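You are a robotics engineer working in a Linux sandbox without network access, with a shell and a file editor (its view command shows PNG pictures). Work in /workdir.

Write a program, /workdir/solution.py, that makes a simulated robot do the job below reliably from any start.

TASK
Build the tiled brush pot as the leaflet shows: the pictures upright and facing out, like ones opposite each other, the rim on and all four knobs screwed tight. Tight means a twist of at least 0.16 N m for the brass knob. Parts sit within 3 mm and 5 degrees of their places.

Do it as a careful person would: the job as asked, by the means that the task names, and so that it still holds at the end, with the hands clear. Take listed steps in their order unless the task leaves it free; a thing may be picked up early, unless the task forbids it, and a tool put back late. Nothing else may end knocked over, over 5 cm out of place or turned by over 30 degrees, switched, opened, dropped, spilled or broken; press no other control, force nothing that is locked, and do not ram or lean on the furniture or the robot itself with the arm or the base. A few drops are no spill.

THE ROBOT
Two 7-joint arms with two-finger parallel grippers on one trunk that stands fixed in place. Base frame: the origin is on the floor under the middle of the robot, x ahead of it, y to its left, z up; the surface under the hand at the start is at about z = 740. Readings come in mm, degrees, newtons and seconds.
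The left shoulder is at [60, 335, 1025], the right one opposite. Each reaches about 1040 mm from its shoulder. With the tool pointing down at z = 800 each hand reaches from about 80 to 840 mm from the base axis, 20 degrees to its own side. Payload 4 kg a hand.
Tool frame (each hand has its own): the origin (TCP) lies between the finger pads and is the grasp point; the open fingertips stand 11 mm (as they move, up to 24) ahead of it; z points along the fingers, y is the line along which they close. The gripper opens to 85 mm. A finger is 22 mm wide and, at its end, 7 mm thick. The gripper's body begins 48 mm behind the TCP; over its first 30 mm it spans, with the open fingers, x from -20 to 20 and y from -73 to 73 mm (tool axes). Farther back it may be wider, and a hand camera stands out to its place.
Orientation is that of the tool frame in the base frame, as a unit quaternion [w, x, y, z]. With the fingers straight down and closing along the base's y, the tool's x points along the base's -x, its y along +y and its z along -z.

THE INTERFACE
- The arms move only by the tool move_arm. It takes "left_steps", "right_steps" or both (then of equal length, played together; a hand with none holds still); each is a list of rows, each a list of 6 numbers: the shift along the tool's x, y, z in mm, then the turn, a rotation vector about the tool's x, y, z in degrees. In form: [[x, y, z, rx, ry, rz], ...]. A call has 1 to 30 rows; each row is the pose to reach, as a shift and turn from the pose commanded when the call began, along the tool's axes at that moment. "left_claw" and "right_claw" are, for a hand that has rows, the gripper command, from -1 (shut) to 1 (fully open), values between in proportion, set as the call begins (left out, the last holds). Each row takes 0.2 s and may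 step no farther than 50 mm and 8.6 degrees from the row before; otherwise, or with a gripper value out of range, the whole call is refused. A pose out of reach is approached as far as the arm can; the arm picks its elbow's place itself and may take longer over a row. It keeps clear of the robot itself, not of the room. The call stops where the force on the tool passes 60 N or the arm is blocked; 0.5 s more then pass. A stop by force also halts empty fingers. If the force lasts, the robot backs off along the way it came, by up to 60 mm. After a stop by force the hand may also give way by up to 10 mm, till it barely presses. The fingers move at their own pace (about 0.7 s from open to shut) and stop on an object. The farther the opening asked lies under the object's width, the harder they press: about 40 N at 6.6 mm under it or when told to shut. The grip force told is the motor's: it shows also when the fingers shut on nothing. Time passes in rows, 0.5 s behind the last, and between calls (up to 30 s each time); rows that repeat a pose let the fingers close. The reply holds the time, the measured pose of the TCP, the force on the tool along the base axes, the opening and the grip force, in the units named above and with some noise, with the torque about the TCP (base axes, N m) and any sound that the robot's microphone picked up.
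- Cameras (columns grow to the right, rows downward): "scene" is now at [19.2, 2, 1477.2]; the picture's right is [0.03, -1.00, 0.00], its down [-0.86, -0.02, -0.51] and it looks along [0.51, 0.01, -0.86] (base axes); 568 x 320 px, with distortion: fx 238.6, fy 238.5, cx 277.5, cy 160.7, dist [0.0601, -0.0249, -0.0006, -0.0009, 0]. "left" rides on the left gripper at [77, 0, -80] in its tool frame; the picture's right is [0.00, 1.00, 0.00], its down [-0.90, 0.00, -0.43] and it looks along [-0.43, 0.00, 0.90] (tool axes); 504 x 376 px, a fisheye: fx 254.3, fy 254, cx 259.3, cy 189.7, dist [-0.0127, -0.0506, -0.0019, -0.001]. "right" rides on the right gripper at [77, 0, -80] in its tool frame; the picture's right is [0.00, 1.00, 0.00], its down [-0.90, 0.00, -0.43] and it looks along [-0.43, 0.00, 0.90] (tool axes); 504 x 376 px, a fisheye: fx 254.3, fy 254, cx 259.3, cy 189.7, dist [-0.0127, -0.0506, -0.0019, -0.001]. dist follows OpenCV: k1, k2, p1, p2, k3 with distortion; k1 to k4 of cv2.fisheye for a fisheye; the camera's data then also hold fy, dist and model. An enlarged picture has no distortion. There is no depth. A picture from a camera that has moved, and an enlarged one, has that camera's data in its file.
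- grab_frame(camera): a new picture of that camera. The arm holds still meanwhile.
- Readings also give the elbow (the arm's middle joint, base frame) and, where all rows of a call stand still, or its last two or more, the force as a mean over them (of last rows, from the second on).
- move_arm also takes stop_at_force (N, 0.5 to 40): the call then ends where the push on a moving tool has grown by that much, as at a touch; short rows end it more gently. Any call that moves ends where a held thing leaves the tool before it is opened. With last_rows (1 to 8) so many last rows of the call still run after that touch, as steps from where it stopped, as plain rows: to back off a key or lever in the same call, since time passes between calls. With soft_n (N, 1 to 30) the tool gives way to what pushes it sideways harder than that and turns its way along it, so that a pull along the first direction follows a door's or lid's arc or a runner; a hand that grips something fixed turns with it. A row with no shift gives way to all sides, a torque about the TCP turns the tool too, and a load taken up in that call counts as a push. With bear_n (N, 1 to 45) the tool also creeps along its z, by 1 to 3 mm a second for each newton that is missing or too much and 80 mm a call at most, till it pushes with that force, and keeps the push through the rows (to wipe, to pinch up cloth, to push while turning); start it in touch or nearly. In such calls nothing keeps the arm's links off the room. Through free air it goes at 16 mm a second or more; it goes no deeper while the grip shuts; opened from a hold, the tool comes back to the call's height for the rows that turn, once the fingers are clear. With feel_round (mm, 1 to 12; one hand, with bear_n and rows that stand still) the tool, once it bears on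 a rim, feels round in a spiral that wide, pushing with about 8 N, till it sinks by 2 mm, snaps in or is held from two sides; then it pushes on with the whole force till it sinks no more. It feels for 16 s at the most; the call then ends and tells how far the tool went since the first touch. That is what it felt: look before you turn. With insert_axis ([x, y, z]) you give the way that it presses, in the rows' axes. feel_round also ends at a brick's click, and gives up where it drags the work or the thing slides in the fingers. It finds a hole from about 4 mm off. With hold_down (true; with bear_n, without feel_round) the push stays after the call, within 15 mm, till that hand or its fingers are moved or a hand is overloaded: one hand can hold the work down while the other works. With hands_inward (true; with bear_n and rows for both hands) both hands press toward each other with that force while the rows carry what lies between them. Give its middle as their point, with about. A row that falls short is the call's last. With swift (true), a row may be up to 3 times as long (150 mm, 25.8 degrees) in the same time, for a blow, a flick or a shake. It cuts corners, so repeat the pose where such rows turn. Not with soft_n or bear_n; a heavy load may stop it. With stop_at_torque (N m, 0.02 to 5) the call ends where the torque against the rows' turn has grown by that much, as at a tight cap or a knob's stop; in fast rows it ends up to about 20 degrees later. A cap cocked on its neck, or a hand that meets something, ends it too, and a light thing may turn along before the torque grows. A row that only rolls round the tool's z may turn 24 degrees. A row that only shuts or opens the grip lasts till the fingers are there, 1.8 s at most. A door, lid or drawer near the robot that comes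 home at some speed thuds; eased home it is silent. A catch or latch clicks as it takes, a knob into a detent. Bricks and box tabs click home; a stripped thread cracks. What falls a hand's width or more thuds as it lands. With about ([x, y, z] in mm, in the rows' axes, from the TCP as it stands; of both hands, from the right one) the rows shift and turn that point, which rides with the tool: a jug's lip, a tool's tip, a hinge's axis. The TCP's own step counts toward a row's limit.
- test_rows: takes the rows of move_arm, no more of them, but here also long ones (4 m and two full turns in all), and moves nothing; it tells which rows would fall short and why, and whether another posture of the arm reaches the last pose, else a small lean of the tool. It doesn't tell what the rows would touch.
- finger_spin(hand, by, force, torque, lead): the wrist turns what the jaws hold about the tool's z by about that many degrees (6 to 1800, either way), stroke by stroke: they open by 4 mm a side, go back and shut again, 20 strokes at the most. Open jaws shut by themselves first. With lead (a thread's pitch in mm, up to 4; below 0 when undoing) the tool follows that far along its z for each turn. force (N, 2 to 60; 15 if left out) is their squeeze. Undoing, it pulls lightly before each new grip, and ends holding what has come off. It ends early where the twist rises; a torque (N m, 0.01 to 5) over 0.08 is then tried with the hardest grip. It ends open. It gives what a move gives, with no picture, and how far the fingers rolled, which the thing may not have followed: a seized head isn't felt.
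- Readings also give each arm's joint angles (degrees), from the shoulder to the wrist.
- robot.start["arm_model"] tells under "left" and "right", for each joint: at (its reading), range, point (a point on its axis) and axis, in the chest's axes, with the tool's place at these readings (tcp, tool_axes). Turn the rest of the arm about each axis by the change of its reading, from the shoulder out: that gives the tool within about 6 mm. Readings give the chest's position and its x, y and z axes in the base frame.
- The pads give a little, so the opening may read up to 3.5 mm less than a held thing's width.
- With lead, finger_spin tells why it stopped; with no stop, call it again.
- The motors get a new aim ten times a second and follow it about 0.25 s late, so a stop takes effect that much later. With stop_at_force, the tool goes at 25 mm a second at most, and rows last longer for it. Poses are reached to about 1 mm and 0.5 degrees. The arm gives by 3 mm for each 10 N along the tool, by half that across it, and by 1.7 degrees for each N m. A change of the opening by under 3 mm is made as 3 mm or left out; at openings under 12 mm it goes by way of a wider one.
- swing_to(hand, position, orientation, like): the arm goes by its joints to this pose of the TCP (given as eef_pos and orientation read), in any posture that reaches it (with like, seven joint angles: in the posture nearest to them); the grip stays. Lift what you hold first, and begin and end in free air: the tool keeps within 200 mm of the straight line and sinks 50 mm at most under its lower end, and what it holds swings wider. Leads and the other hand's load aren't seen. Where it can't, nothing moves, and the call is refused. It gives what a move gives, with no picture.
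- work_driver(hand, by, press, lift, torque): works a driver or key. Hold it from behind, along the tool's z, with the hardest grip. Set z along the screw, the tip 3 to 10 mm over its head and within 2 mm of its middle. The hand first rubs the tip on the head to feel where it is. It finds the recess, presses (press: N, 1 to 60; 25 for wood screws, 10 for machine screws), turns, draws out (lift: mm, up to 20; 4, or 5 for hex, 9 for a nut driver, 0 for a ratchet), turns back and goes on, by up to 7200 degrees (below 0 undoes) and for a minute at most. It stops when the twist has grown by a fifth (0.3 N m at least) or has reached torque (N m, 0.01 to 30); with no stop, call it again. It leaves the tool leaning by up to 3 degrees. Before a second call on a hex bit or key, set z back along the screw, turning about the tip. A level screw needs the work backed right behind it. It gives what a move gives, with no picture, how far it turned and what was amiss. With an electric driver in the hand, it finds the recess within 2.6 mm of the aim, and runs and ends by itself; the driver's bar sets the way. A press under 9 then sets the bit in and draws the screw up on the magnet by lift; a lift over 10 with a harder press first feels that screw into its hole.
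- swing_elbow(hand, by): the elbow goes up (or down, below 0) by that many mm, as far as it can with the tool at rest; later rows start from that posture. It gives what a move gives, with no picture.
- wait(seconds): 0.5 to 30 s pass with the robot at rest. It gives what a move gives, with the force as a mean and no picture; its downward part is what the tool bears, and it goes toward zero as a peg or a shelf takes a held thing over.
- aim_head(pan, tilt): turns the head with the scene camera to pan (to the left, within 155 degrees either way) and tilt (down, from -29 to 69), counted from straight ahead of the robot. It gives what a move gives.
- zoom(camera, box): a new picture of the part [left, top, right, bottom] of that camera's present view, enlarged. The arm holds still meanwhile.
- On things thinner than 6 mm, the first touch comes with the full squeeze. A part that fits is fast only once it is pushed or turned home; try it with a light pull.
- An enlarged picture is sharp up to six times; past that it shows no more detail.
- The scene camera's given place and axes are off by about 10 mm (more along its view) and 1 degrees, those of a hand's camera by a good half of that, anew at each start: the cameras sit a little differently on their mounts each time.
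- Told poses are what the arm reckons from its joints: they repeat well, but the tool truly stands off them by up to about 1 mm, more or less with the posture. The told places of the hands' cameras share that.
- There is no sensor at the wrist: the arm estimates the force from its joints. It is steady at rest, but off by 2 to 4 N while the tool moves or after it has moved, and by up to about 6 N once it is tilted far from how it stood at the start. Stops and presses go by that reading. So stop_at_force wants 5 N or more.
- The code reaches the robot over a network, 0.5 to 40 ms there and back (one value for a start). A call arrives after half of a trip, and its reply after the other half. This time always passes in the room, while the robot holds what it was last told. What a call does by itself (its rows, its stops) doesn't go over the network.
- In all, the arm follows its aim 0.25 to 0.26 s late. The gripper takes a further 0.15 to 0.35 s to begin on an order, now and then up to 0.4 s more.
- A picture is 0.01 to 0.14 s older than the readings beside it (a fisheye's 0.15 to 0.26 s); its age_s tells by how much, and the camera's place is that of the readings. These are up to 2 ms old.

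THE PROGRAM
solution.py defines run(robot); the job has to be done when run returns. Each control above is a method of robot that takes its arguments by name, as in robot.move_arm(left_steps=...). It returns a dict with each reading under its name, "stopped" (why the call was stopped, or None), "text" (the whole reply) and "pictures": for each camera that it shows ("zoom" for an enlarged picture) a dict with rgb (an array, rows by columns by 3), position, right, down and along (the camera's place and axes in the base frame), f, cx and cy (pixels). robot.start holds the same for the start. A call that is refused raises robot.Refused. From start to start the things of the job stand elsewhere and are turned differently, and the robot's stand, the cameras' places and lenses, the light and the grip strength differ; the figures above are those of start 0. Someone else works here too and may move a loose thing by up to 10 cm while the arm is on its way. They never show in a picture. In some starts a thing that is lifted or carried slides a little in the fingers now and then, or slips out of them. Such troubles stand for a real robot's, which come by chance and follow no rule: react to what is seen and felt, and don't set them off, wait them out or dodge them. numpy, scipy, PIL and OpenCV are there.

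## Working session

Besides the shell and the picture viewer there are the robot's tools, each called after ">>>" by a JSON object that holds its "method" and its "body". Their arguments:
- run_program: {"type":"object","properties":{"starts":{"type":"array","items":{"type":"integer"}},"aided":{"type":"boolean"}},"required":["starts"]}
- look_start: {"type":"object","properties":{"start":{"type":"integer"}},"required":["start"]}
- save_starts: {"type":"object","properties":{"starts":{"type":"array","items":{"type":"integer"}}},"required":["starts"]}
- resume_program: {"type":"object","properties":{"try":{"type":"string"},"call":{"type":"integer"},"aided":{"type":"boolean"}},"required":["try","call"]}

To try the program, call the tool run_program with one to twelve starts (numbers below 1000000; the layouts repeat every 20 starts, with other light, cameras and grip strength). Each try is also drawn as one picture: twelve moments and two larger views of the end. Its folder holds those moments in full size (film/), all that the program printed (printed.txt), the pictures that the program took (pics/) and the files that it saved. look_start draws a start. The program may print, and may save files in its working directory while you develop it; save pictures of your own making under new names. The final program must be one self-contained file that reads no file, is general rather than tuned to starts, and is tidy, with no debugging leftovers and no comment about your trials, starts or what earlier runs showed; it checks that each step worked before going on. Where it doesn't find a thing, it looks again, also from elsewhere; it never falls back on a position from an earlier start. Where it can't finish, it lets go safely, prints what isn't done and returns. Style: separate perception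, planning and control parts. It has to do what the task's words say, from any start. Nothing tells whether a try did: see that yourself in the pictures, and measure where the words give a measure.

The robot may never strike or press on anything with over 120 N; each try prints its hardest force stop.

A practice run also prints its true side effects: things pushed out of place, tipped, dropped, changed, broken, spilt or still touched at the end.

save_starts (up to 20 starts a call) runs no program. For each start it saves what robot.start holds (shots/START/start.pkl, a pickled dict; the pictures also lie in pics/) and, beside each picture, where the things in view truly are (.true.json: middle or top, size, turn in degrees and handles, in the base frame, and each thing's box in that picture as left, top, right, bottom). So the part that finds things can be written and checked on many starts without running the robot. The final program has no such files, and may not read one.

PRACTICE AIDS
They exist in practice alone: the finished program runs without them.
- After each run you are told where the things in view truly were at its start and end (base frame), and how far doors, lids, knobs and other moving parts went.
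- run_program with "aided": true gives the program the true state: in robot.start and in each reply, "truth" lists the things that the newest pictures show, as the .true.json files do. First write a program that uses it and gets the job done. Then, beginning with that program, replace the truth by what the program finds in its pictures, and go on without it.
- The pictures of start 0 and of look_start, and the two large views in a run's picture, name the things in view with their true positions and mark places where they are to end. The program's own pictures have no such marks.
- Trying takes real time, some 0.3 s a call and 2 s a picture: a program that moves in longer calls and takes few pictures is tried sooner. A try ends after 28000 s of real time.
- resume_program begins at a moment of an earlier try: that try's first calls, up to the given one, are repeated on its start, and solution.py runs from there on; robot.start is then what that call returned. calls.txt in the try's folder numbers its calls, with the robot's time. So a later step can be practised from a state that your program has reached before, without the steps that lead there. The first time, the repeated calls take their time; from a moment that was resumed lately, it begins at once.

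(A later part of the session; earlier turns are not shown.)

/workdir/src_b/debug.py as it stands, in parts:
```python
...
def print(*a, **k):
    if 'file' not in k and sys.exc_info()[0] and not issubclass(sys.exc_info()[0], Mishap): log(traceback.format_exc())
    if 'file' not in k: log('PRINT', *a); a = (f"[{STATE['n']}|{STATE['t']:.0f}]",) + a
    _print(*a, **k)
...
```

```bash
cd /workdir && cat src/planning.py
```

```text
# ======================================================================================
# Planning, 1: reach, routes, viewpoints and grasps
# ======================================================================================

SIDES = {'left': 1.0, 'right': -1.0}
WRIST_BACK = 309.5  # from the TCP back to the wrist
UPPER_ARM, FOREARM = 420.8, 314.3
FULL_STRETCH = 726.0  # from shoulder to wrist, a little short of the straight arm
EASY_STRETCH = 712.0
NEAREST_WRIST = 215.0
FULL_BEND = 112.0
FARTHEST_ACROSS = 72.0  # the arm's heading towards the other arm's side
CRUISE_Z = 1085.0  # the hand is over everything on the table here
BESIDE_POT = 165.0  # from its middle
STROKE = 270.0  # of the wrist, in screwing


@dataclass
class Handling:
    """How a kind of part is gripped and put in; heights in millimetres."""
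    width: float
    opening: float
    look_from: float  # over the grasp
    lift: float  # that frees it from its holder
    slide: float  # that it can make in the fingers without falling out
    entry: float  # over its seat, where it first meets the pot
    hover: float  # over its seat, where it is well above the rods


HANDLING = {
    'post': Handling(24.0, 46, 52, 35, 30, ROD_TIP - SOCKET_FLOOR, ROD_TIP - SOCKET_FLOOR + 11),
    'tile': Handling(7.0, 30, 54, 40, 29, SOCKET_FLOOR + POST_HEIGHT - PLATE_TOP, ROD_TIP - PLATE_TOP + 11),
    'rim': Handling(25.0, 48, 70, 25, 8, ROD_TIP - RIM_SEAT, ROD_TIP - RIM_SEAT + 15),
    'knob': Handling(21.2, 38, 55, 20, 8, KNOB_SINK, KNOB_SINK + 22),
}


def shoulder(hand):
    return np.array([60.0, SIDES[hand] * 335.0, 1025.0])


def wrist_offset(hand, tool):
    return tool[:3, 3] - WRIST_BACK * tool[:3, 2] - shoulder(hand)


def winding(hand, tool):
    """How far the last joint is turned from its one end, near 0, towards its other, near 340."""
    return (SIDES[hand] * (tool_yaw(tool) - bearing(wrist_offset(hand, tool))) + 10) % 360 - 10


def wound_yaw(hand, tool, wound):
    """The tool's yaw, counted on through full turns, at about that winding."""
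    rough = bearing(wrist_offset(hand, tool)) + SIDES[hand] * wound
    return rough + wrap(tool_yaw(tool) - rough)


def wrist_bend(hand, tool):
    """The angle between the forearm and the tool, with the elbow up."""
    offset = wrist_offset(hand, tool)
    stretch, level = np.linalg.norm(offset), np.linalg.norm(offset[:2])
    droop = np.arccos(np.clip((FOREARM ** 2 + stretch ** 2 - UPPER_ARM ** 2) / (2 * FOREARM * stretch), -1, 1))
    slope = np.arctan2(offset[2], level) - droop
    return np.degrees(np.arccos(np.clip(np.r_[np.cos(slope) * offset[:2] / level, np.sin(slope)] @ tool[:3, 2], -1, 1)))


def strain(hand, tool):
    """How awkward a pose is for an arm: 0 is easy, infinite is out of reach."""
    offset = wrist_offset(hand, tool)
    stretch, level = np.linalg.norm(offset), np.linalg.norm(offset[:2])
    wound, across = winding(hand, tool), -SIDES[hand] * bearing(offset)
    if stretch > FULL_STRETCH or level < NEAREST_WRIST or across > FARTHEST_ACROSS or not 10 < wound < 335:
        return np.inf
    bend = wrist_bend(hand, tool)
    if bend > FULL_BEND:
        return np.inf
    excess = [(stretch - 670) / 25, (300 - level) / 50, (abs(wound - 175) - 120) / 25, (bend - 100) / 10, (25 - bend) / 15]
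    return float(np.sum(np.maximum(excess, 0) ** 2))


def within_reach(hand, tool, stretch=FULL_STRETCH):
    """The pose, tipped outwards and shifted level towards or away from the shoulder as far as is needed."""
    excess = wrist_bend(hand, tool) - FULL_BEND - 1
    if excess > 0:
        tool = pose(tool[:3, 3], turn(excess * unit(np.cross(wrist_offset(hand, tool), UP))) @ tool[:3, :3])
    offset = wrist_offset(hand, tool)
    level = np.linalg.norm(offset[:2])
    wanted = np.clip(level, NEAREST_WRIST, np.sqrt(stretch ** 2 - offset[2] ** 2))
    return shifted(tool, np.r_[offset[:2] * (wanted / level - 1), 0])


def line(start, start_yaw, goal, goal_yaw, spacing=4.0):
    """Closely spaced poses after the start, up to the goal."""
    leans = [turn_vector(turn([0, 0, -yaw]) @ tool[:3, :3] @ POINT_DOWN)
             for tool, yaw in ((start, start_yaw), (goal, goal_yaw))]
    shift, swing = goal[:3, 3] - start[:3, 3], goal_yaw - start_yaw
    count = int(max(1, np.ceil(np.linalg.norm(shift) / spacing), np.ceil(np.hypot(swing, np.linalg.norm(leans[1] - leans[0])))))
    return [pose(start[:3, 3] + share * shift,
                 turn([0, 0, start_yaw + share * swing]) @ turn(leans[0] + share * (leans[1] - leans[0])) @ POINT_DOWN)
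            for share in np.arange(1, count + 1) / count]


def rows_along(path, step, swing):
    """Poses on a closely spaced path that lie a step or a swing apart, with shorter steps at both ends."""
    moves = [inverse(one) @ other for one, other in zip(path, path[1:])]
    lengths = np.cumsum([0] + [max(np.linalg.norm(move[:3, 3]) / step, np.linalg.norm(turn_vector(move)) / swing)
                               for move in moves])
    count = int(np.ceil(lengths[-1])) if lengths[-1] > 1 else 0
    places = np.interp((np.arange(count) + 0.5) * lengths[-1] / max(count, 1), lengths, np.arange(len(path)))
    return [path[int(i)] @ pose(share * moves[int(i)][:3, 3], turn(share * turn_vector(moves[int(i)])))
            for share, i in map(np.modf, places)] + path[-1:]


def room(tool, body, solids):
    """The gap between the things on the table and the solids that ride with the tool."""
    return min(solids.clearance(transform(tool, body.skin)), body.clearance(transform(inverse(tool), solids.spikes), 38.0) - 3)


def route(hand, start, start_yaw, goal, body, solids, margin):
    """Stretches of poses that take the tool up as far as is needed, across, and down to the goal."""
    def gap_at(tool):
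        return min(room(tool, body, solids), transform(tool, body.skin)[:, 2].min() - TABLE_Z)

    def footprint(tool):
        return transform(tool, body.skin[::20])[:, :2]

    def is_clear(tool, wanted):
        return gap_at(tool) >= min(wanted, *(gap - 1 + 0.2 * np.abs(footprint(tool) - end).max() for end, gap in ends))

    goal_yaw = wound_yaw(hand, goal, winding(hand, goal))
    ends = [(footprint(tool), gap_at(tool)) for tool in (start, goal)]
    for wanted, height in itertools.product((margin, 8, 2), max(start[2, 3], goal[2, 3]) + np.arange(0, 300, 15)):
        stops = [(start, start_yaw), (goal, goal_yaw)]
        stops[1:1] = [(at_height(tool, height), yaw) for tool, yaw in stops if height - tool[2, 3] > 10]
        stretches = [[within_reach(hand, tool, FULL_STRETCH + 3) for tool in line(*one, *other)]
                     for one, other in zip(stops, stops[1:])]
        if all(is_clear(tool, wanted) for stretch in stretches for tool in stretch[::3]):
            return stretches
    return None


def ranked(options, further_cost):
    """Goes through the possible ones of (cost, option) pairs, the best first.

    The further cost of an option is worked out only when it may matter.
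    """
    queue = [(cost, True, i, option) for i, (cost, option) in enumerate(options)]
    heapq.heapify(queue)
    while queue and np.isfinite(queue[0][0]):
        cost, unfinished, i, option = heapq.heappop(queue)
        if unfinished:
            heapq.heappush(queue, (cost + further_cost(option), False, i, option))
        else:
            yield cost, option


def cheapest(options, further_cost):
    return next(ranked(options, further_cost), (np.inf, None))


def rest_pose(hand):
    return tool_pose((420, SIDES[hand] * 540, CRUISE_Z), SIDES[hand] * 70)


def survey_poses(hand, attempt):
    """High poses from which a hand's camera covers its half of the table; they differ from attempt to attempt."""
    aside = turn(UP * 100 * attempt) @ (45 * bool(attempt), 0, 0)
    places = [aside + (x, SIDES[hand] * y, CRUISE_Z) for x, y in ((450, 380), (620, 330), (600, 60), (440, 60))]
    return [within_reach(hand, tool_pose(place, bearing(place - shoulder(hand)) + SIDES[hand] * 20)) for place in places]


def circling_poses(hand, base):
    """Poses from which the camera sees the pot's base from all round."""
    above = transform(base.pose, UP * 205)
    poses = []
    for wound, lean, ahead in ((20, 0, -15), (100, 0, 25), (180, 20, 25), (260, 0, -5), (325, -10, 25)):
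        tool = tool_pose(above, bearing(above - shoulder(hand)) + SIDES[hand] * wound, lean)
        poses.append(within_reach(hand, at_height(tool @ pose((ahead, 0, 0)), above[2]), EASY_STRETCH))
    return poses


def glancing_poses(hand, point):
    """Poses over a point and round about it, from which the camera sees what is near."""
    middle = np.r_[point[:2], max(point[2] + 30, 1000)]
    return [within_reach(hand, tool_pose(middle + turn([0, 0, yaw]) @ (40, 0, 0), yaw), EASY_STRETCH)
            for yaw in bearing(middle - shoulder(hand)) + SIDES[hand] * np.array([50, 130, 210, 290])]


def viewpoint(arms, eye, targets, busy_hand, others=()):
    """The arm and the pose that best show the targets from about the eye, and the cost."""
    options = []
    for arm, yaw, lean in itertools.product(arms, range(0, 360, 15), (0, 15, -15)):
        tool = tool_pose((0, 0, 0), yaw, lean)
        wanted = shifted(tool, eye - (tool @ arm.lens.mount)[:3, 3])
        tool = within_reach(arm.hand, wanted, EASY_STRETCH - 12)
        cost = strain(arm.hand, tool) + abs(lean) / 30 + flat_distance(tool, wanted) / 30 + (arm.hand != busy_hand)
        options.append((cost, (arm, tool)))
    solids = Solids(others)
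    blocked = np.mean(solids.hide(targets, eye, 0.0)) if others else 0.0

    def further_cost(option):
        arm, tool = option
        if room(tool, arm.body, solids) < 15:
            return np.inf
        return 20 * np.mean(~arm.lens.sees(tool, targets, arm.occluders(tool)))

    cost, best = cheapest(options, further_cost)
    return cost + 10 * blocked, best


def close_viewpoints(arms, part, busy_hand, others):
    """Three arms and poses that show a part from different sides."""
    headings = range(0, 360, 40)
    eyes = [np.r_[part.middle[:2], max(1020, part.corners[:, 2].max() + 160)] + turn(UP * heading) @ (110, 0, 0)
            for heading in headings]
    choices = [viewpoint(arms, eye, part.skin[::3], busy_hand, others) for eye in eyes]

    def cost(trio):
        apart = min(abs(wrap(headings[a] - headings[b])) for a, b in itertools.combinations(trio, 2))
        return sum(choices[i][0] for i in trio) + (120 - apart) / 12

    best = [choices[i][1] for i in min(itertools.combinations(range(len(eyes)), 3), key=cost) if choices[i][1]]
    return sorted(best, key=lambda option: (option[0].hand != busy_hand, winding(option[0].hand, option[1])))


def pose_beside_pot(arm, hover, base, solids):
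    """A low pose that a part from afar can be carried to before it is lifted over the pot, or None."""
    away = (arm.pose - base.pose)[:2, 3]
    if np.linalg.norm(away) < BESIDE_POT:
        return None
    place = np.r_[base.pose[:2, 3] + BESIDE_POT * unit(away), arm.pose[2, 3]]
    options = [pose(place + UP * rise, hover[:3, :3]) for rise in range(15, 100, 15)]
    return next((tool for tool in options if strain(arm.hand, tool) < 10 and room(tool, arm.body, solids) > 32), None)


def sighting_pose(arm, hover, base):
    """A pose from which the nearest rods' tips show past the gripper and its load, even if that has slid down."""
    hover = raised(hover, 0.7 * HANDLING[arm.load.kind].slide)
    tips = transform(base.pose, [(x, y, ROD_TIP) for x, y in CORNERS])
    needed = 1 + 2 * (np.linalg.norm((tips - arm.carried(hover)[0].middle)[:, :2], axis=1) < 55)
    back = -unit(hover[:3, 0] * (1, 1, 0))
    distances = (0,) if arm.load.kind == 'knob' else (0, 20, 40, 60)
    options = [within_reach(arm.hand, shifted(hover, back * distance), FULL_STRETCH - 4) for distance in distances]
    return max(options, key=lambda tool: needed @ arm.lens.sees(tool, tips, arm.occluders(tool)))


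def grasps(part):
    """(Cost, tool pose in the part's frame) for the ways to grip an upright part."""
    tip = fingertip_reach(HANDLING[part.kind].width)
    result = []
    for lean in (0, 15, -15) if part.kind == 'knob' else (0, 15, 30, -15):
        low_corner = pose((5 * np.sign(lean), 0, -tip))
        height = 1.5 + 6 * abs(np.sin(np.radians(lean)))
        if part.kind == 'post':
            tools = [tool_pose((0, 0, POST_HEIGHT - 11), yaw, lean) for yaw in range(0, 360, 90)]
        elif part.kind == 'tile':
            tools = [tool_pose((0, 0, TILE_HEIGHT - 7), yaw, lean) for yaw in (0, 180)]
        elif part.kind == 'rim':
            tools = [upright(0, 0, 0, side) @ tool_pose((0, 47.5, height), yaw, lean) @ low_corner
                     for side in range(0, 360, 90) for yaw in (0, 180)]
        else:
            tools = [tool_pose((0, 0, height), yaw, lean) @ low_corner for yaw in range(0, 360, 30)]
        result += [(abs(lean) / 10 + (lean < 0), tool) for tool in tools]
    return result


@dataclass
class Transfer:
    hand: str
    part: Part
    grasp: np.ndarray
    place: int
    seat: np.ndarray


def crowding(tool, kind, height, solids):
    """How tight it is for the open gripper at a pose and on its way down there."""
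    body = gripper_body(HANDLING[kind].opening)
    gap = min(room(raised(tool, up), body, solids) for up in np.linspace(0, height, 4))
    return np.inf if gap < 4 else (max(0, 20 - gap) / 7) ** 2


def plan_transfer(parts, place, base, others, busy_hand, whim):
    """The easiest way to bring one of the parts to a place in the pot, and its cost."""
    kind = parts[0].kind
    handling = HANDLING[kind]
    options = []
    for part, hand in itertools.product(parts, SIDES):
        for cost, grasp in grasps(part):
            pick = part.pose @ grasp
            cost += whim() + (hand != busy_hand) + strain(hand, raised(pick, handling.look_from)) + 0.2 * strain(hand, pick)
            for seat in seats(kind, place) if np.isfinite(cost) else ():
                put = base.pose @ seat @ grasp
                swing = abs(winding(hand, put) - winding(hand, pick)) / 300
                options.append((cost + swing + strain(hand, raised(put, handling.hover)) + 0.2 * strain(hand, put),
                                Transfer(hand, part, grasp, place, seat)))
    solids = {part: Solids([other for other in others if other is not part]) for part in parts}
    at_pick = {}

    def further_cost(transfer):
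        part, grasp = transfer.part, transfer.grasp
        key = (part, grasp.tobytes())
        if key not in at_pick:
            at_pick[key] = crowding(part.pose @ grasp, kind, handling.look_from, solids[part])
        if np.isinf(at_pick[key]):
            return np.inf
        return at_pick[key] + 0.3 * crowding(base.pose @ transfer.seat @ grasp, kind, handling.hover, solids[part])

    return cheapest(options, further_cost)


def groove_entry(hand, tile, seat):
    """Tool poses that lead a tilted tile into its grooves, one corner after the other.

    The first corner is held over its groove, dipped in and pushed to the groove's end; then the tile is set upright.
    """
    def poses(side):
        corner = pose((side * SIZES['tile'][0] / 2, 0, 0))
        return [seat @ pose((side * along, 0, HANDLING['tile'].entry - depth)) @ corner
                @ pose(rotation=turn([0, side * tilt, 0])) @ inverse(corner) @ inverse(tile.pose)
                for along, depth, tilt in ((-2.5, -3, 7), (-2.5, 4.5, 7), (2.5, 4.5, 7), (2.5, 4.5, 0), (2.5, 12, 0))]

    return min(poses(1), poses(-1), key=lambda tools: strain(hand, tools[0]))


def centred_in_fingers(held, grasp):
    """A part's pose in the tool frame once the fingers have drawn it to their middle."""
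    return shifted(held, (0, -(held @ grasp)[1, 3], 0))


def screwing_poses(hand, knob):
    """The tool's poses at the start and end of a long tightening stroke on a knob that sits on a rod."""
    tool = knob.pose @ tool_pose((0, 0, 2.5 + fingertip_reach(HANDLING['knob'].width)), 0)
    middle = bearing(wrist_offset(hand, tool)) + SIDES[hand] * 172
    return [tool_pose(tool[:3, 3], middle + side * STROKE / 2) for side in (1, -1)]


def plan_screwing(arms, knob, busy_hand):
    """The arm that best reaches a knob on the pot, or None."""
    options = [((arm.hand != busy_hand) + strain(arm.hand, screwing_poses(arm.hand, knob)[0]), arm) for arm in arms]
    return cheapest(options, lambda arm: 0)[1]


def screwing_stretch(base):
    """How far an arm has to stretch to screw a knob onto the rod that is hardest to reach."""
    knobs = [Part('knob', base.pose @ seats('knob', place)[0]) for place in range(4)]
    return max(min(np.linalg.norm(wrist_offset(hand, screwing_poses(hand, knob)[0])) for hand in SIDES) for knob in knobs)


def plan_pull(base, solids):
    """The hand, its grip on a rod and the shift that draw the bare base into easy reach, or None.

    The base trails straight behind the rod, and the fingers shut along the way, so that it neither turns nor tips.
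    """
    options = []
    for corner, distance in itertools.product(CORNERS, (15, 25, 35, 45)):
        tip = transform(base.pose, (*corner, ROD_TIP))
        shift = distance * unit((tip - base.pose[:3, 3]) * (1, 1, 0))
        moved = base.at(shifted(base.pose, shift))
        cost = distance / 10 + max(screwing_stretch(moved) - EASY_STRETCH + 8, 0) + max(5 - solids.clearance(moved.skin), 0) / 2
        for hand, side in itertools.product(SIDES, (-90, 90)):
            grip = tool_pose(tip, bearing(shift) + side)
            options.append((cost + strain(hand, raised(grip, 40)), (hand, grip, shift)))
    return cheapest(options, lambda option: 0)[1]
```

```bash
cd /workdir && cat > solution.py <<'EOF'
def show(tag, r):
    print(tag, 't', r['t'], 'pos', r['left_eef_pos'], 'q', r['left_orientation'], 'F', r['left_force'], 'w', r['left_grip_width'], 'gf', r['left_grip_force'], 'stop', r.get('stopped'))
def run(robot):
    show('start', robot.start)
    print(robot.start.get('text'))
    robot.zoom(camera='left', box=[150, 130, 370, 376])
    r = robot.move_arm(left_steps=[[0,0,0,0,0,0]], left_claw=-1); show('shut', r); print(r['text'])
    robot.zoom(camera='left', box=[150, 130, 370, 376])
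    r = robot.wait(seconds=0.5); show('wait', r)
    r = robot.move_arm(left_steps=[[0,0,-4,0,0,0],[0,0,-12,0,0,0],[0,0,-21,0,0,0],[0,0,-25,0,0,0],[0,0,-25,0,0,0],[0,0,-25,0,0,0]]); show('lift', r); print(r['text'])
    robot.zoom(camera='left', box=[150, 130, 370, 376])
EOF
grep -n "def fingertip_reach" -A8 src/*.py
```

```text
src/parts.py:251:def fingertip_reach(opening):
src/parts.py-252-    """How far the fingertips stand ahead of the TCP; each finger swings on a link."""
src/parts.py-253-    return float(np.sqrt(57.5 ** 2 - (opening / 2 - 5.7) ** 2) - 33.2)
src/parts.py-254-
src/parts.py-255-
src/parts.py-256-def fingers_shape(opening):
src/parts.py-257-    tip, half = fingertip_reach(opening), opening / 2
src/parts.py-258-    pads = [box(11, 3.75, tip - 38, tip, y=side * (half + 3.75)) for side in (-1, 1)]
src/parts.py-259-    backs = [box(13, 5, tip - 38, tip - 12, y=side * (half + 12)) for side in (-1, 1)]
```

>>> {"method": "resume_program", "body": {"try": "047_start108", "call": 305}}

```text
start 108: the program ran to its end; ended at 497 s after 6 calls; force stops 0; side effects: none; picture: runs/048_start108/film.png
truly, at the start (base frame, mm): pot base middle [635.0, -57.0, 809.0], turned -52.0 degrees; grooved post middle [445.0, 117.0, 804.0], turned -95.0 degrees; tall fish tile middle [535.0, -254.0, 802.0], turned -87.0 degrees; grooved post middle [507.0, 111.0, 804.0], turned -5.0 degrees; tall flower tile middle [596.0, -251.0, 802.0], turned -87.0 degrees; grooved post middle [569.0, 106.0, 804.0], turned -95.0 degrees; tall fish tile middle [658.0, -248.0, 802.0], turned -87.0 degrees; grooved post middle [631.0, 100.0, 804.0], turned 175.0 degrees; tall flower tile middle [720.0, -244.0, 802.0], turned -87.0 degrees; square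 rim middle [523.0, 261.0, 746.0], turned 57.0 degrees; brass knob middle [504.0, -39.0, 749.0], turned -128.0 degrees; brass knob middle [428.0, -225.0, 749.0], turned 21.0 degrees; brass knob middle [439.0, -297.0, 749.0], turned 82.0 degrees; brass knob middle [449.0, -444.0, 749.0], turned 85.0 degrees; peg stand middle [538.0, 109.0, 757.0], turned -95.0 degrees; tile rack middle [627.0, -249.0, 759.0], turned -87.0 degrees
truly, at the end (base frame, mm): pot base middle [620.0, -56.0, 809.0], turned -51.0 degrees; grooved post middle [684.0, -62.0, 804.0], turned 129.0 degrees; tall fish tile middle [655.0, -28.0, 807.0], turned 129.0 degrees; grooved post middle [614.0, -119.0, 804.0], turned 40.0 degrees; tall flower tile middle [649.0, -90.0, 807.0], turned 39.0 degrees; grooved post middle [557.0, -50.0, 804.0], turned -51.0 degrees; tall fish tile middle [585.0, -84.0, 807.0], turned -50.0 degrees; grooved post middle [627.0, 7.0, 804.0], turned -141.0 degrees; tall flower tile middle [593.0, -21.0, 807.0], turned -141.0 degrees; square rim middle [522.0, 261.0, 746.0], turned 57.0 degrees; brass knob middle [504.0, -39.0, 749.0], turned -128.0 degrees; brass knob middle [428.0, -225.0, 749.0], turned 21.0 degrees; brass knob middle [439.0, -297.0, 749.0], turned 82.0 degrees; brass knob middle [449.0, -444.0, 749.0], turned 85.0 degrees; peg stand middle [538.0, 108.0, 757.0], turned -95.0 degrees; unfired yellow dish middle [521.0, 540.0, 750.0], turned -95.0 degrees
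.9, -367.0, 1431.9]
left joints allow a turn about the tool's z of: [120.0, -350.0]
chest position: [-0.1, 0.0, 1024.8]
chest axes: [[1.0, 0.0, 0.0], [0.0, 1.0, 0.0], [0.0, 0.0, 1.0]]
head pan, tilt: [1.8, 53.1]
shut t 494.8 pos [482.8, 285.3, 765.9] q [0.002, -0.476, 0.879, 0.001] F [0.5, -0.3, -0.1] w 24.8 gf 33.3 stop None
t: 494.8
left_eef_pos: [482.8, 285.3, 765.9]
left_orientation: [0.002, -0.476, 0.879, 0.001]
left_force: [0.5, -0.3, -0.1]
left_mean force: [0.36, -0.37, 0.31]
left_moment: [0.07, -0.03, 0.09]
left_grip_width: 24.8
left_grip_force: 33.3
left_joint angles: [-6.6, 41.6, -18.4, 110.0, 23.7, 32.0, 95.4]
left_elbow: [335.1, 368.0, 1341.1]
right_eef_pos: [419.7, -538.8, 1084.8]
right_orientation: [-0.001, 0.574, 0.819, 0.001]
right_force: [-0.5, -0.4, -0.4]
right_mean force: [-0.54, -0.39, -0.43]
right_moment: [-0.07, -0.21, -0.07]
right_grip_width: 29.9
right_grip_force: 0.0
right_joint angles: [-17.2, 14.3, 17.5, 83.2, -4.3, 83.2, 144.8]
right_elbow: [160.0, -367.2, 1432.0]
left joints allow a turn about the tool's z of: [120.0, -350.0]
chest position: [-0.1, 0.0, 1024.8]
chest axes: [[1.0, 0.0, 0.0], [0.0, 1.0, 0.0], [0.0, 0.0, 1.0]]
head pan, tilt: [1.8, 53.1]
wait t 495.9 pos [482.9, 285.3, 765.9] q [0.002, -0.476, 0.879, 0.001] F [-0.3, -0.3, 0.0] w 24.8 gf 32.4 stop None
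lift t 497.3 pos [483.0, 285.5, 791.0] q [0.002, -0.476, 0.879, 0.0] F [-0.3, 1.5, -3.7] w 0.0 gf 23.1 stop stopped in row 6 (left hand): the held thing left the tool; the commanded pose is now the measured one
t: 497.3
left_eef_pos: [483.0, 285.5, 791.0]
left_orientation: [0.002, -0.476, 0.879, 0.0]
left_force: [-0.3, 1.5, -3.7]
left_mean force: [-0.34, 1.48, -3.55]
left_moment: [-0.25, -0.06, -0.15]
left_grip_width: 0.0
left_grip_force: 23.1
left_joint angles: [-8.1, 38.8, -20.4, 109.3, 22.3, 35.6, 96.6]
left_elbow: [319.0, 371.8, 1353.9]
right_eef_pos: [419.7, -538.8, 1084.7]
right_orientation: [-0.001, 0.574, 0.819, 0.001]
right_force: [-0.5, -0.4, -0.5]
right_mean force: [-0.53, -0.41, -0.46]
right_moment: [-0.07, -0.21, -0.07]
right_grip_width: 29.9
right_grip_force: 0.1
right_joint angles: [-17.2, 14.3, 17.5, 83.2, -4.3, 83.2, 144.8]
right_elbow: [160.0, -367.2, 1432.0]
left joints allow a turn about the tool's z of: [120.0, -350.0]
chest position: [-0.1, 0.0, 1024.8]
chest axes: [[1.0, 0.0, 0.0], [0.0, 1.0, 0.0], [0.0, 0.0, 1.0]]
head pan, tilt: [1.8, 53.1]
stopped in row 6 (left hand): the held thing left the tool; the commanded pose is now the measured one
```

```bash
cd /workdir && cp final_b.py solution.py; head -8 runs/048_start108/printed.txt; ls runs/048_start108/pics; python - <<'EOF'
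from PIL import Image
import glob
fs=sorted(glob.glob('/workdir/runs/048_start108/pics/*zoom.png'))
ims=[Image.open(f).convert('RGB') for f in fs]
print([i.size for i in ims])
M=Image.new('RGB',(sum(i.width for i in ims),max(i.height for i in ims)))
x=0
for i in ims: M.paste(i,(x,0)); x+=i.width
M.save('/workdir/m.png')
import numpy as np
for o in (85,48,38,25,21,7,0): print(o, np.sqrt(57.5 ** 2 - (o / 2 - 5.7) ** 2) - 33.2)
EOF
```

```text
start t 493.4 pos [482.9, 285.3, 766.0] q [0.002, -0.476, 0.879, 0.001] F [0.2, -0.4, 0.0] w 48.3 gf 0.1 stop None
t: 493.4
left_eef_pos: [482.9, 285.3, 766.0]
left_orientation: [0.002, -0.476, 0.879, 0.001]
left_force: [0.2, -0.4, 0.0]
left_moment: [0.05, -0.04, 0.06]
left_grip_width: 48.3
left_grip_force: 0.1
348_zoom.json
348_zoom.png
350_zoom.json
350_zoom.png
353_zoom.json
353_zoom.png
[(504, 504), (504, 504), (504, 504)]
85 10.981557238286655
48 21.310182535008998
38 22.740682870340436
25 23.89649726559415
21 24.099301915468395
7 24.257897629481704
0 24.0167807552994
```

View /workdir/m.png

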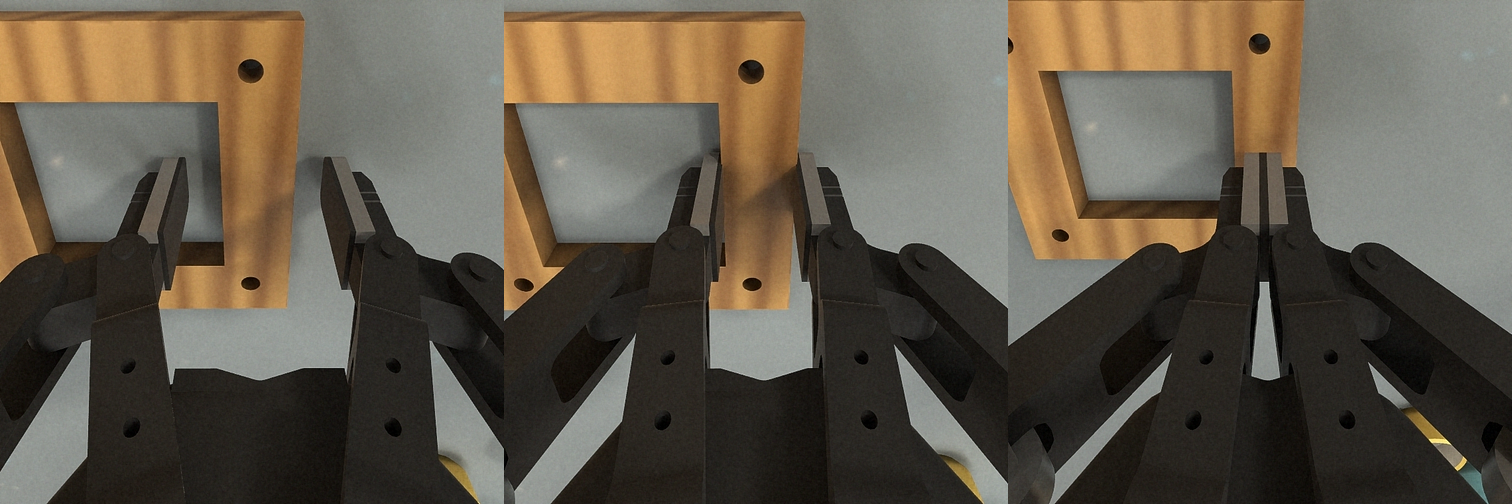

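```bash
cd /workdir && cat > solution.py <<'EOF'
def show(tag, r):
    print(tag, 't', r['t'], 'pos', r['left_eef_pos'], 'q', r['left_orientation'], 'F', r['left_force'], 'w', r['left_grip_width'], 'gf', r['left_grip_force'], 'stop', r.get('stopped'))
def run(robot):
    show('start', robot.start)
    robot.zoom(camera='left', box=[150, 130, 370, 376])
    r = robot.wait(seconds=0.5); show('wait', r)
    robot.zoom(camera='left', box=[150, 130, 370, 376])
    r = robot.wait(seconds=0.5); show('wait', r)
    robot.zoom(camera='left', box=[150, 130, 370, 376])
EOF
```

```text
(no output)
```

>>> {"method": "resume_program", "body": {"try": "047_start108", "call": 380}}

```text
start 108: the program ran to its end; ended at 634 s after 5 calls; force stops 0; side effects: pot rim is still touched; picture: runs/049_start108/film.png
truly, at the start (base frame, mm): pot base middle [635.0, -57.0, 809.0], turned -52.0 degrees; grooved post middle [445.0, 117.0, 804.0], turned -95.0 degrees; tall fish tile middle [535.0, -254.0, 802.0], turned -87.0 degrees; grooved post middle [507.0, 111.0, 804.0], turned -5.0 degrees; tall flower tile middle [596.0, -251.0, 802.0], turned -87.0 degrees; grooved post middle [569.0, 106.0, 804.0], turned -95.0 degrees; tall fish tile middle [658.0, -248.0, 802.0], turned -87.0 degrees; grooved post middle [631.0, 100.0, 804.0], turned 175.0 degrees; tall flower tile middle [720.0, -244.0, 802.0], turned -87.0 degrees; square rim middle [523.0, 261.0, 746.0], turned 57.0 degrees; brass knob middle [504.0, -39.0, 749.0], turned -128.0 degrees; brass knob middle [428.0, -225.0, 749.0], turned 21.0 degrees; brass knob middle [439.0, -297.0, 749.0], turned 82.0 degrees; brass knob middle [449.0, -444.0, 749.0], turned 85.0 degrees; peg stand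 middle [538.0, 109.0, 757.0], turned -95.0 degrees; tile rack middle [627.0, -249.0, 759.0], turned -87.0 degrees
truly, at the end (base frame, mm): pot base middle [620.0, -56.0, 809.0], turned -51.0 degrees; grooved post middle [684.0, -62.0, 804.0], turned 129.0 degrees; tall fish tile middle [655.0, -28.0, 807.0], turned 129.0 degrees; grooved post middle [614.0, -119.0, 804.0], turned 40.0 degrees; tall flower tile middle [649.0, -90.0, 807.0], turned 39.0 degrees; grooved post middle [557.0, -50.0, 804.0], turned -51.0 degrees; tall fish tile middle [585.0, -84.0, 807.0], turned -50.0 degrees; grooved post middle [627.0, 7.0, 804.0], turned -141.0 degrees; tall flower tile middle [593.0, -21.0, 807.0], turned -141.0 degrees; square rim middle [465.0, 273.0, 747.0], turned 58.0 degrees; brass knob middle [504.0, -39.0, 749.0], turned -128.0 degrees; brass knob middle [428.0, -225.0, 749.0], turned 21.0 degrees; brass knob middle [439.0, -297.0, 749.0], turned 82.0 degrees; brass knob middle [449.0, -444.0, 749.0], turned 85.0 degrees; peg stand middle [538.0, 108.0, 757.0], turned -95.0 degrees; unfired yellow dish middle [521.0, 540.0, 750.0], turned -95.0 degrees
start t 631.8 pos [551.5, 297.9, 769.8] q [0.004, 0.959, -0.283, -0.002] F [-0.4, -0.6, 10.1] w 0.0 gf 25.3 stop None
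wait t 632.9 pos [551.6, 298.1, 769.8] q [0.004, 0.959, -0.283, -0.001] F [-0.4, -0.5, 10.1] w 0.0 gf 24.6 stop None
wait t 633.9 pos [551.7, 298.3, 769.8] q [0.004, 0.959, -0.283, -0.001] F [-0.3, -0.6, 10.0] w 0.0 gf 25.2 stop None
```

```bash
cd /workdir && cp final_b.py solution.py; ls runs/044_start96/pics | grep png | sed 's/_zoom.png//' | sort -n | tr '\n' ' ' | cut -c1-700; echo; grep -n zoom runs/044_start96/calls.txt | awk '{print $1}' | cut -d: -f1 | tr '\n' ' ' | cut -c1-700; echo; sed -n 160,215p runs/044_start96/calls.txt | awk '{printf "%s:%s:%s ", $1,$2,$4}'; echo; cat runs/044_start96/printed.txt
```

```text
000_left.png 000_right.png 000_scene.png 005 007 009 012 017 019 022 024 028 031 033 036 038 047 049 052 054 057 066 067 068 069 073 074 075 076 086 092 096 097 107 112 118 122 123 134 139 144 149 150 160 164 170 176 177 188 194 200 208 209 219 225 226 227 228 252 263 265 267 272 274 276 278 282 284 286 288 292 295 298 300 302 304 307 309 311 313 315 318 320 322 325 327 333 339 345 352 353 368 377 386 388 391 393 396 398 400 402 405 406 410 411 414 416 418 420 422 424 426 428 430 434 440 442 446 452 459 460 475 480 485 492 493 500 505 506 507 508 514 525 527 529 533 535 537 540 543 545 547 549 552 553 554 560 566 573 574 587 590 593 597 600 605 612 613 625 632 637 643 644 654 659 664 670 671

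4 6 8 10 14 16 18 20 23 25 27 29 31 37 39 41 43 45 51 52 53 54 57 58 59 60 68 73 76 77 86 90 95 99 100 109 113 118 122 123 132 136 141 147 148 157 163 168 175 176 186 191 192 193 194 218 228 230 232 236 238 240 242 245 247 249 251 254 257 260 262 264 266 268 270 272 274 276 278 280 282 285 287 292 298 303 310 311 325 333 342 344 346 348 351 353 355 357 360 361 364 365 368 370 372 374 376 378 380 382 384 387 393 395 399 404 411 412 427 431 436 443 444 451 456 457 458 459 464 475 477 479 483 485 487 489 492 494 496 498 501 502 503 509 514 521 522 535 538 541 544 547 552 559 560 572 578 583 589 590 600 604 609 615 616 624 625 668 669 693 694 702 703 733 736 738 740 742 745 747 749 751 754 757 7

160:267.2:move_arm 161:269.5:move_arm 162:272.2:move_arm 163:272.2:zoom 164:273.1:move_arm 165:275.4:move_arm 166:276.7:move_arm 167:278.6:move_arm 168:278.7:zoom 169:280.4:move_arm 170:284.5:move_arm 171:285.8:move_arm 172:287.2:move_arm 173:289.0:move_arm 174:290.1:move_arm 175:290.1:zoom 176:290.7:zoom 177:292.1:move_arm 178:293.4:move_arm 179:294.1:move_arm 180:294.8:move_arm 181:295.7:move_arm 182:297.2:move_arm 183:298.5:move_arm 184:300.4:move_arm 185:302.0:move_arm 186:302.0:zoom 187:303.1:move_arm 188:304.4:move_arm 189:305.1:move_arm 190:306.2:move_arm 191:306.3:zoom 192:306.8:zoom 193:307.1:zoom 194:308.3:zoom 195:308.7:test_rows 196:308.7:test_rows 197:308.8:test_rows 198:308.9:test_rows 199:308.9:test_rows 200:308.9:test_rows 201:309.0:test_rows 202:309.0:test_rows 203:309.1:test_rows 204:309.2:test_rows 205:309.2:test_rows 206:309.3:test_rows 207:309.3:test_rows 208:309.3:test_rows 209:309.4:test_rows 210:309.4:test_rows 211:309.5:test_rows 212:309.5:test_rows 213:309.5:test_rows 214:309.6:test_rows 215:310.4:move_arm 
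Looking again: the tile has turned in the fingers.
Looking again: the tile is not where it was put.
Looking again: the fingers did not shut on the tile.
Looking again: the tile has turned in the fingers.
Looking again: the knob is not where it was.
The pot is built; its knobs bore twists of [0.26, 0.26, 0.3, 0.3] N m.
```

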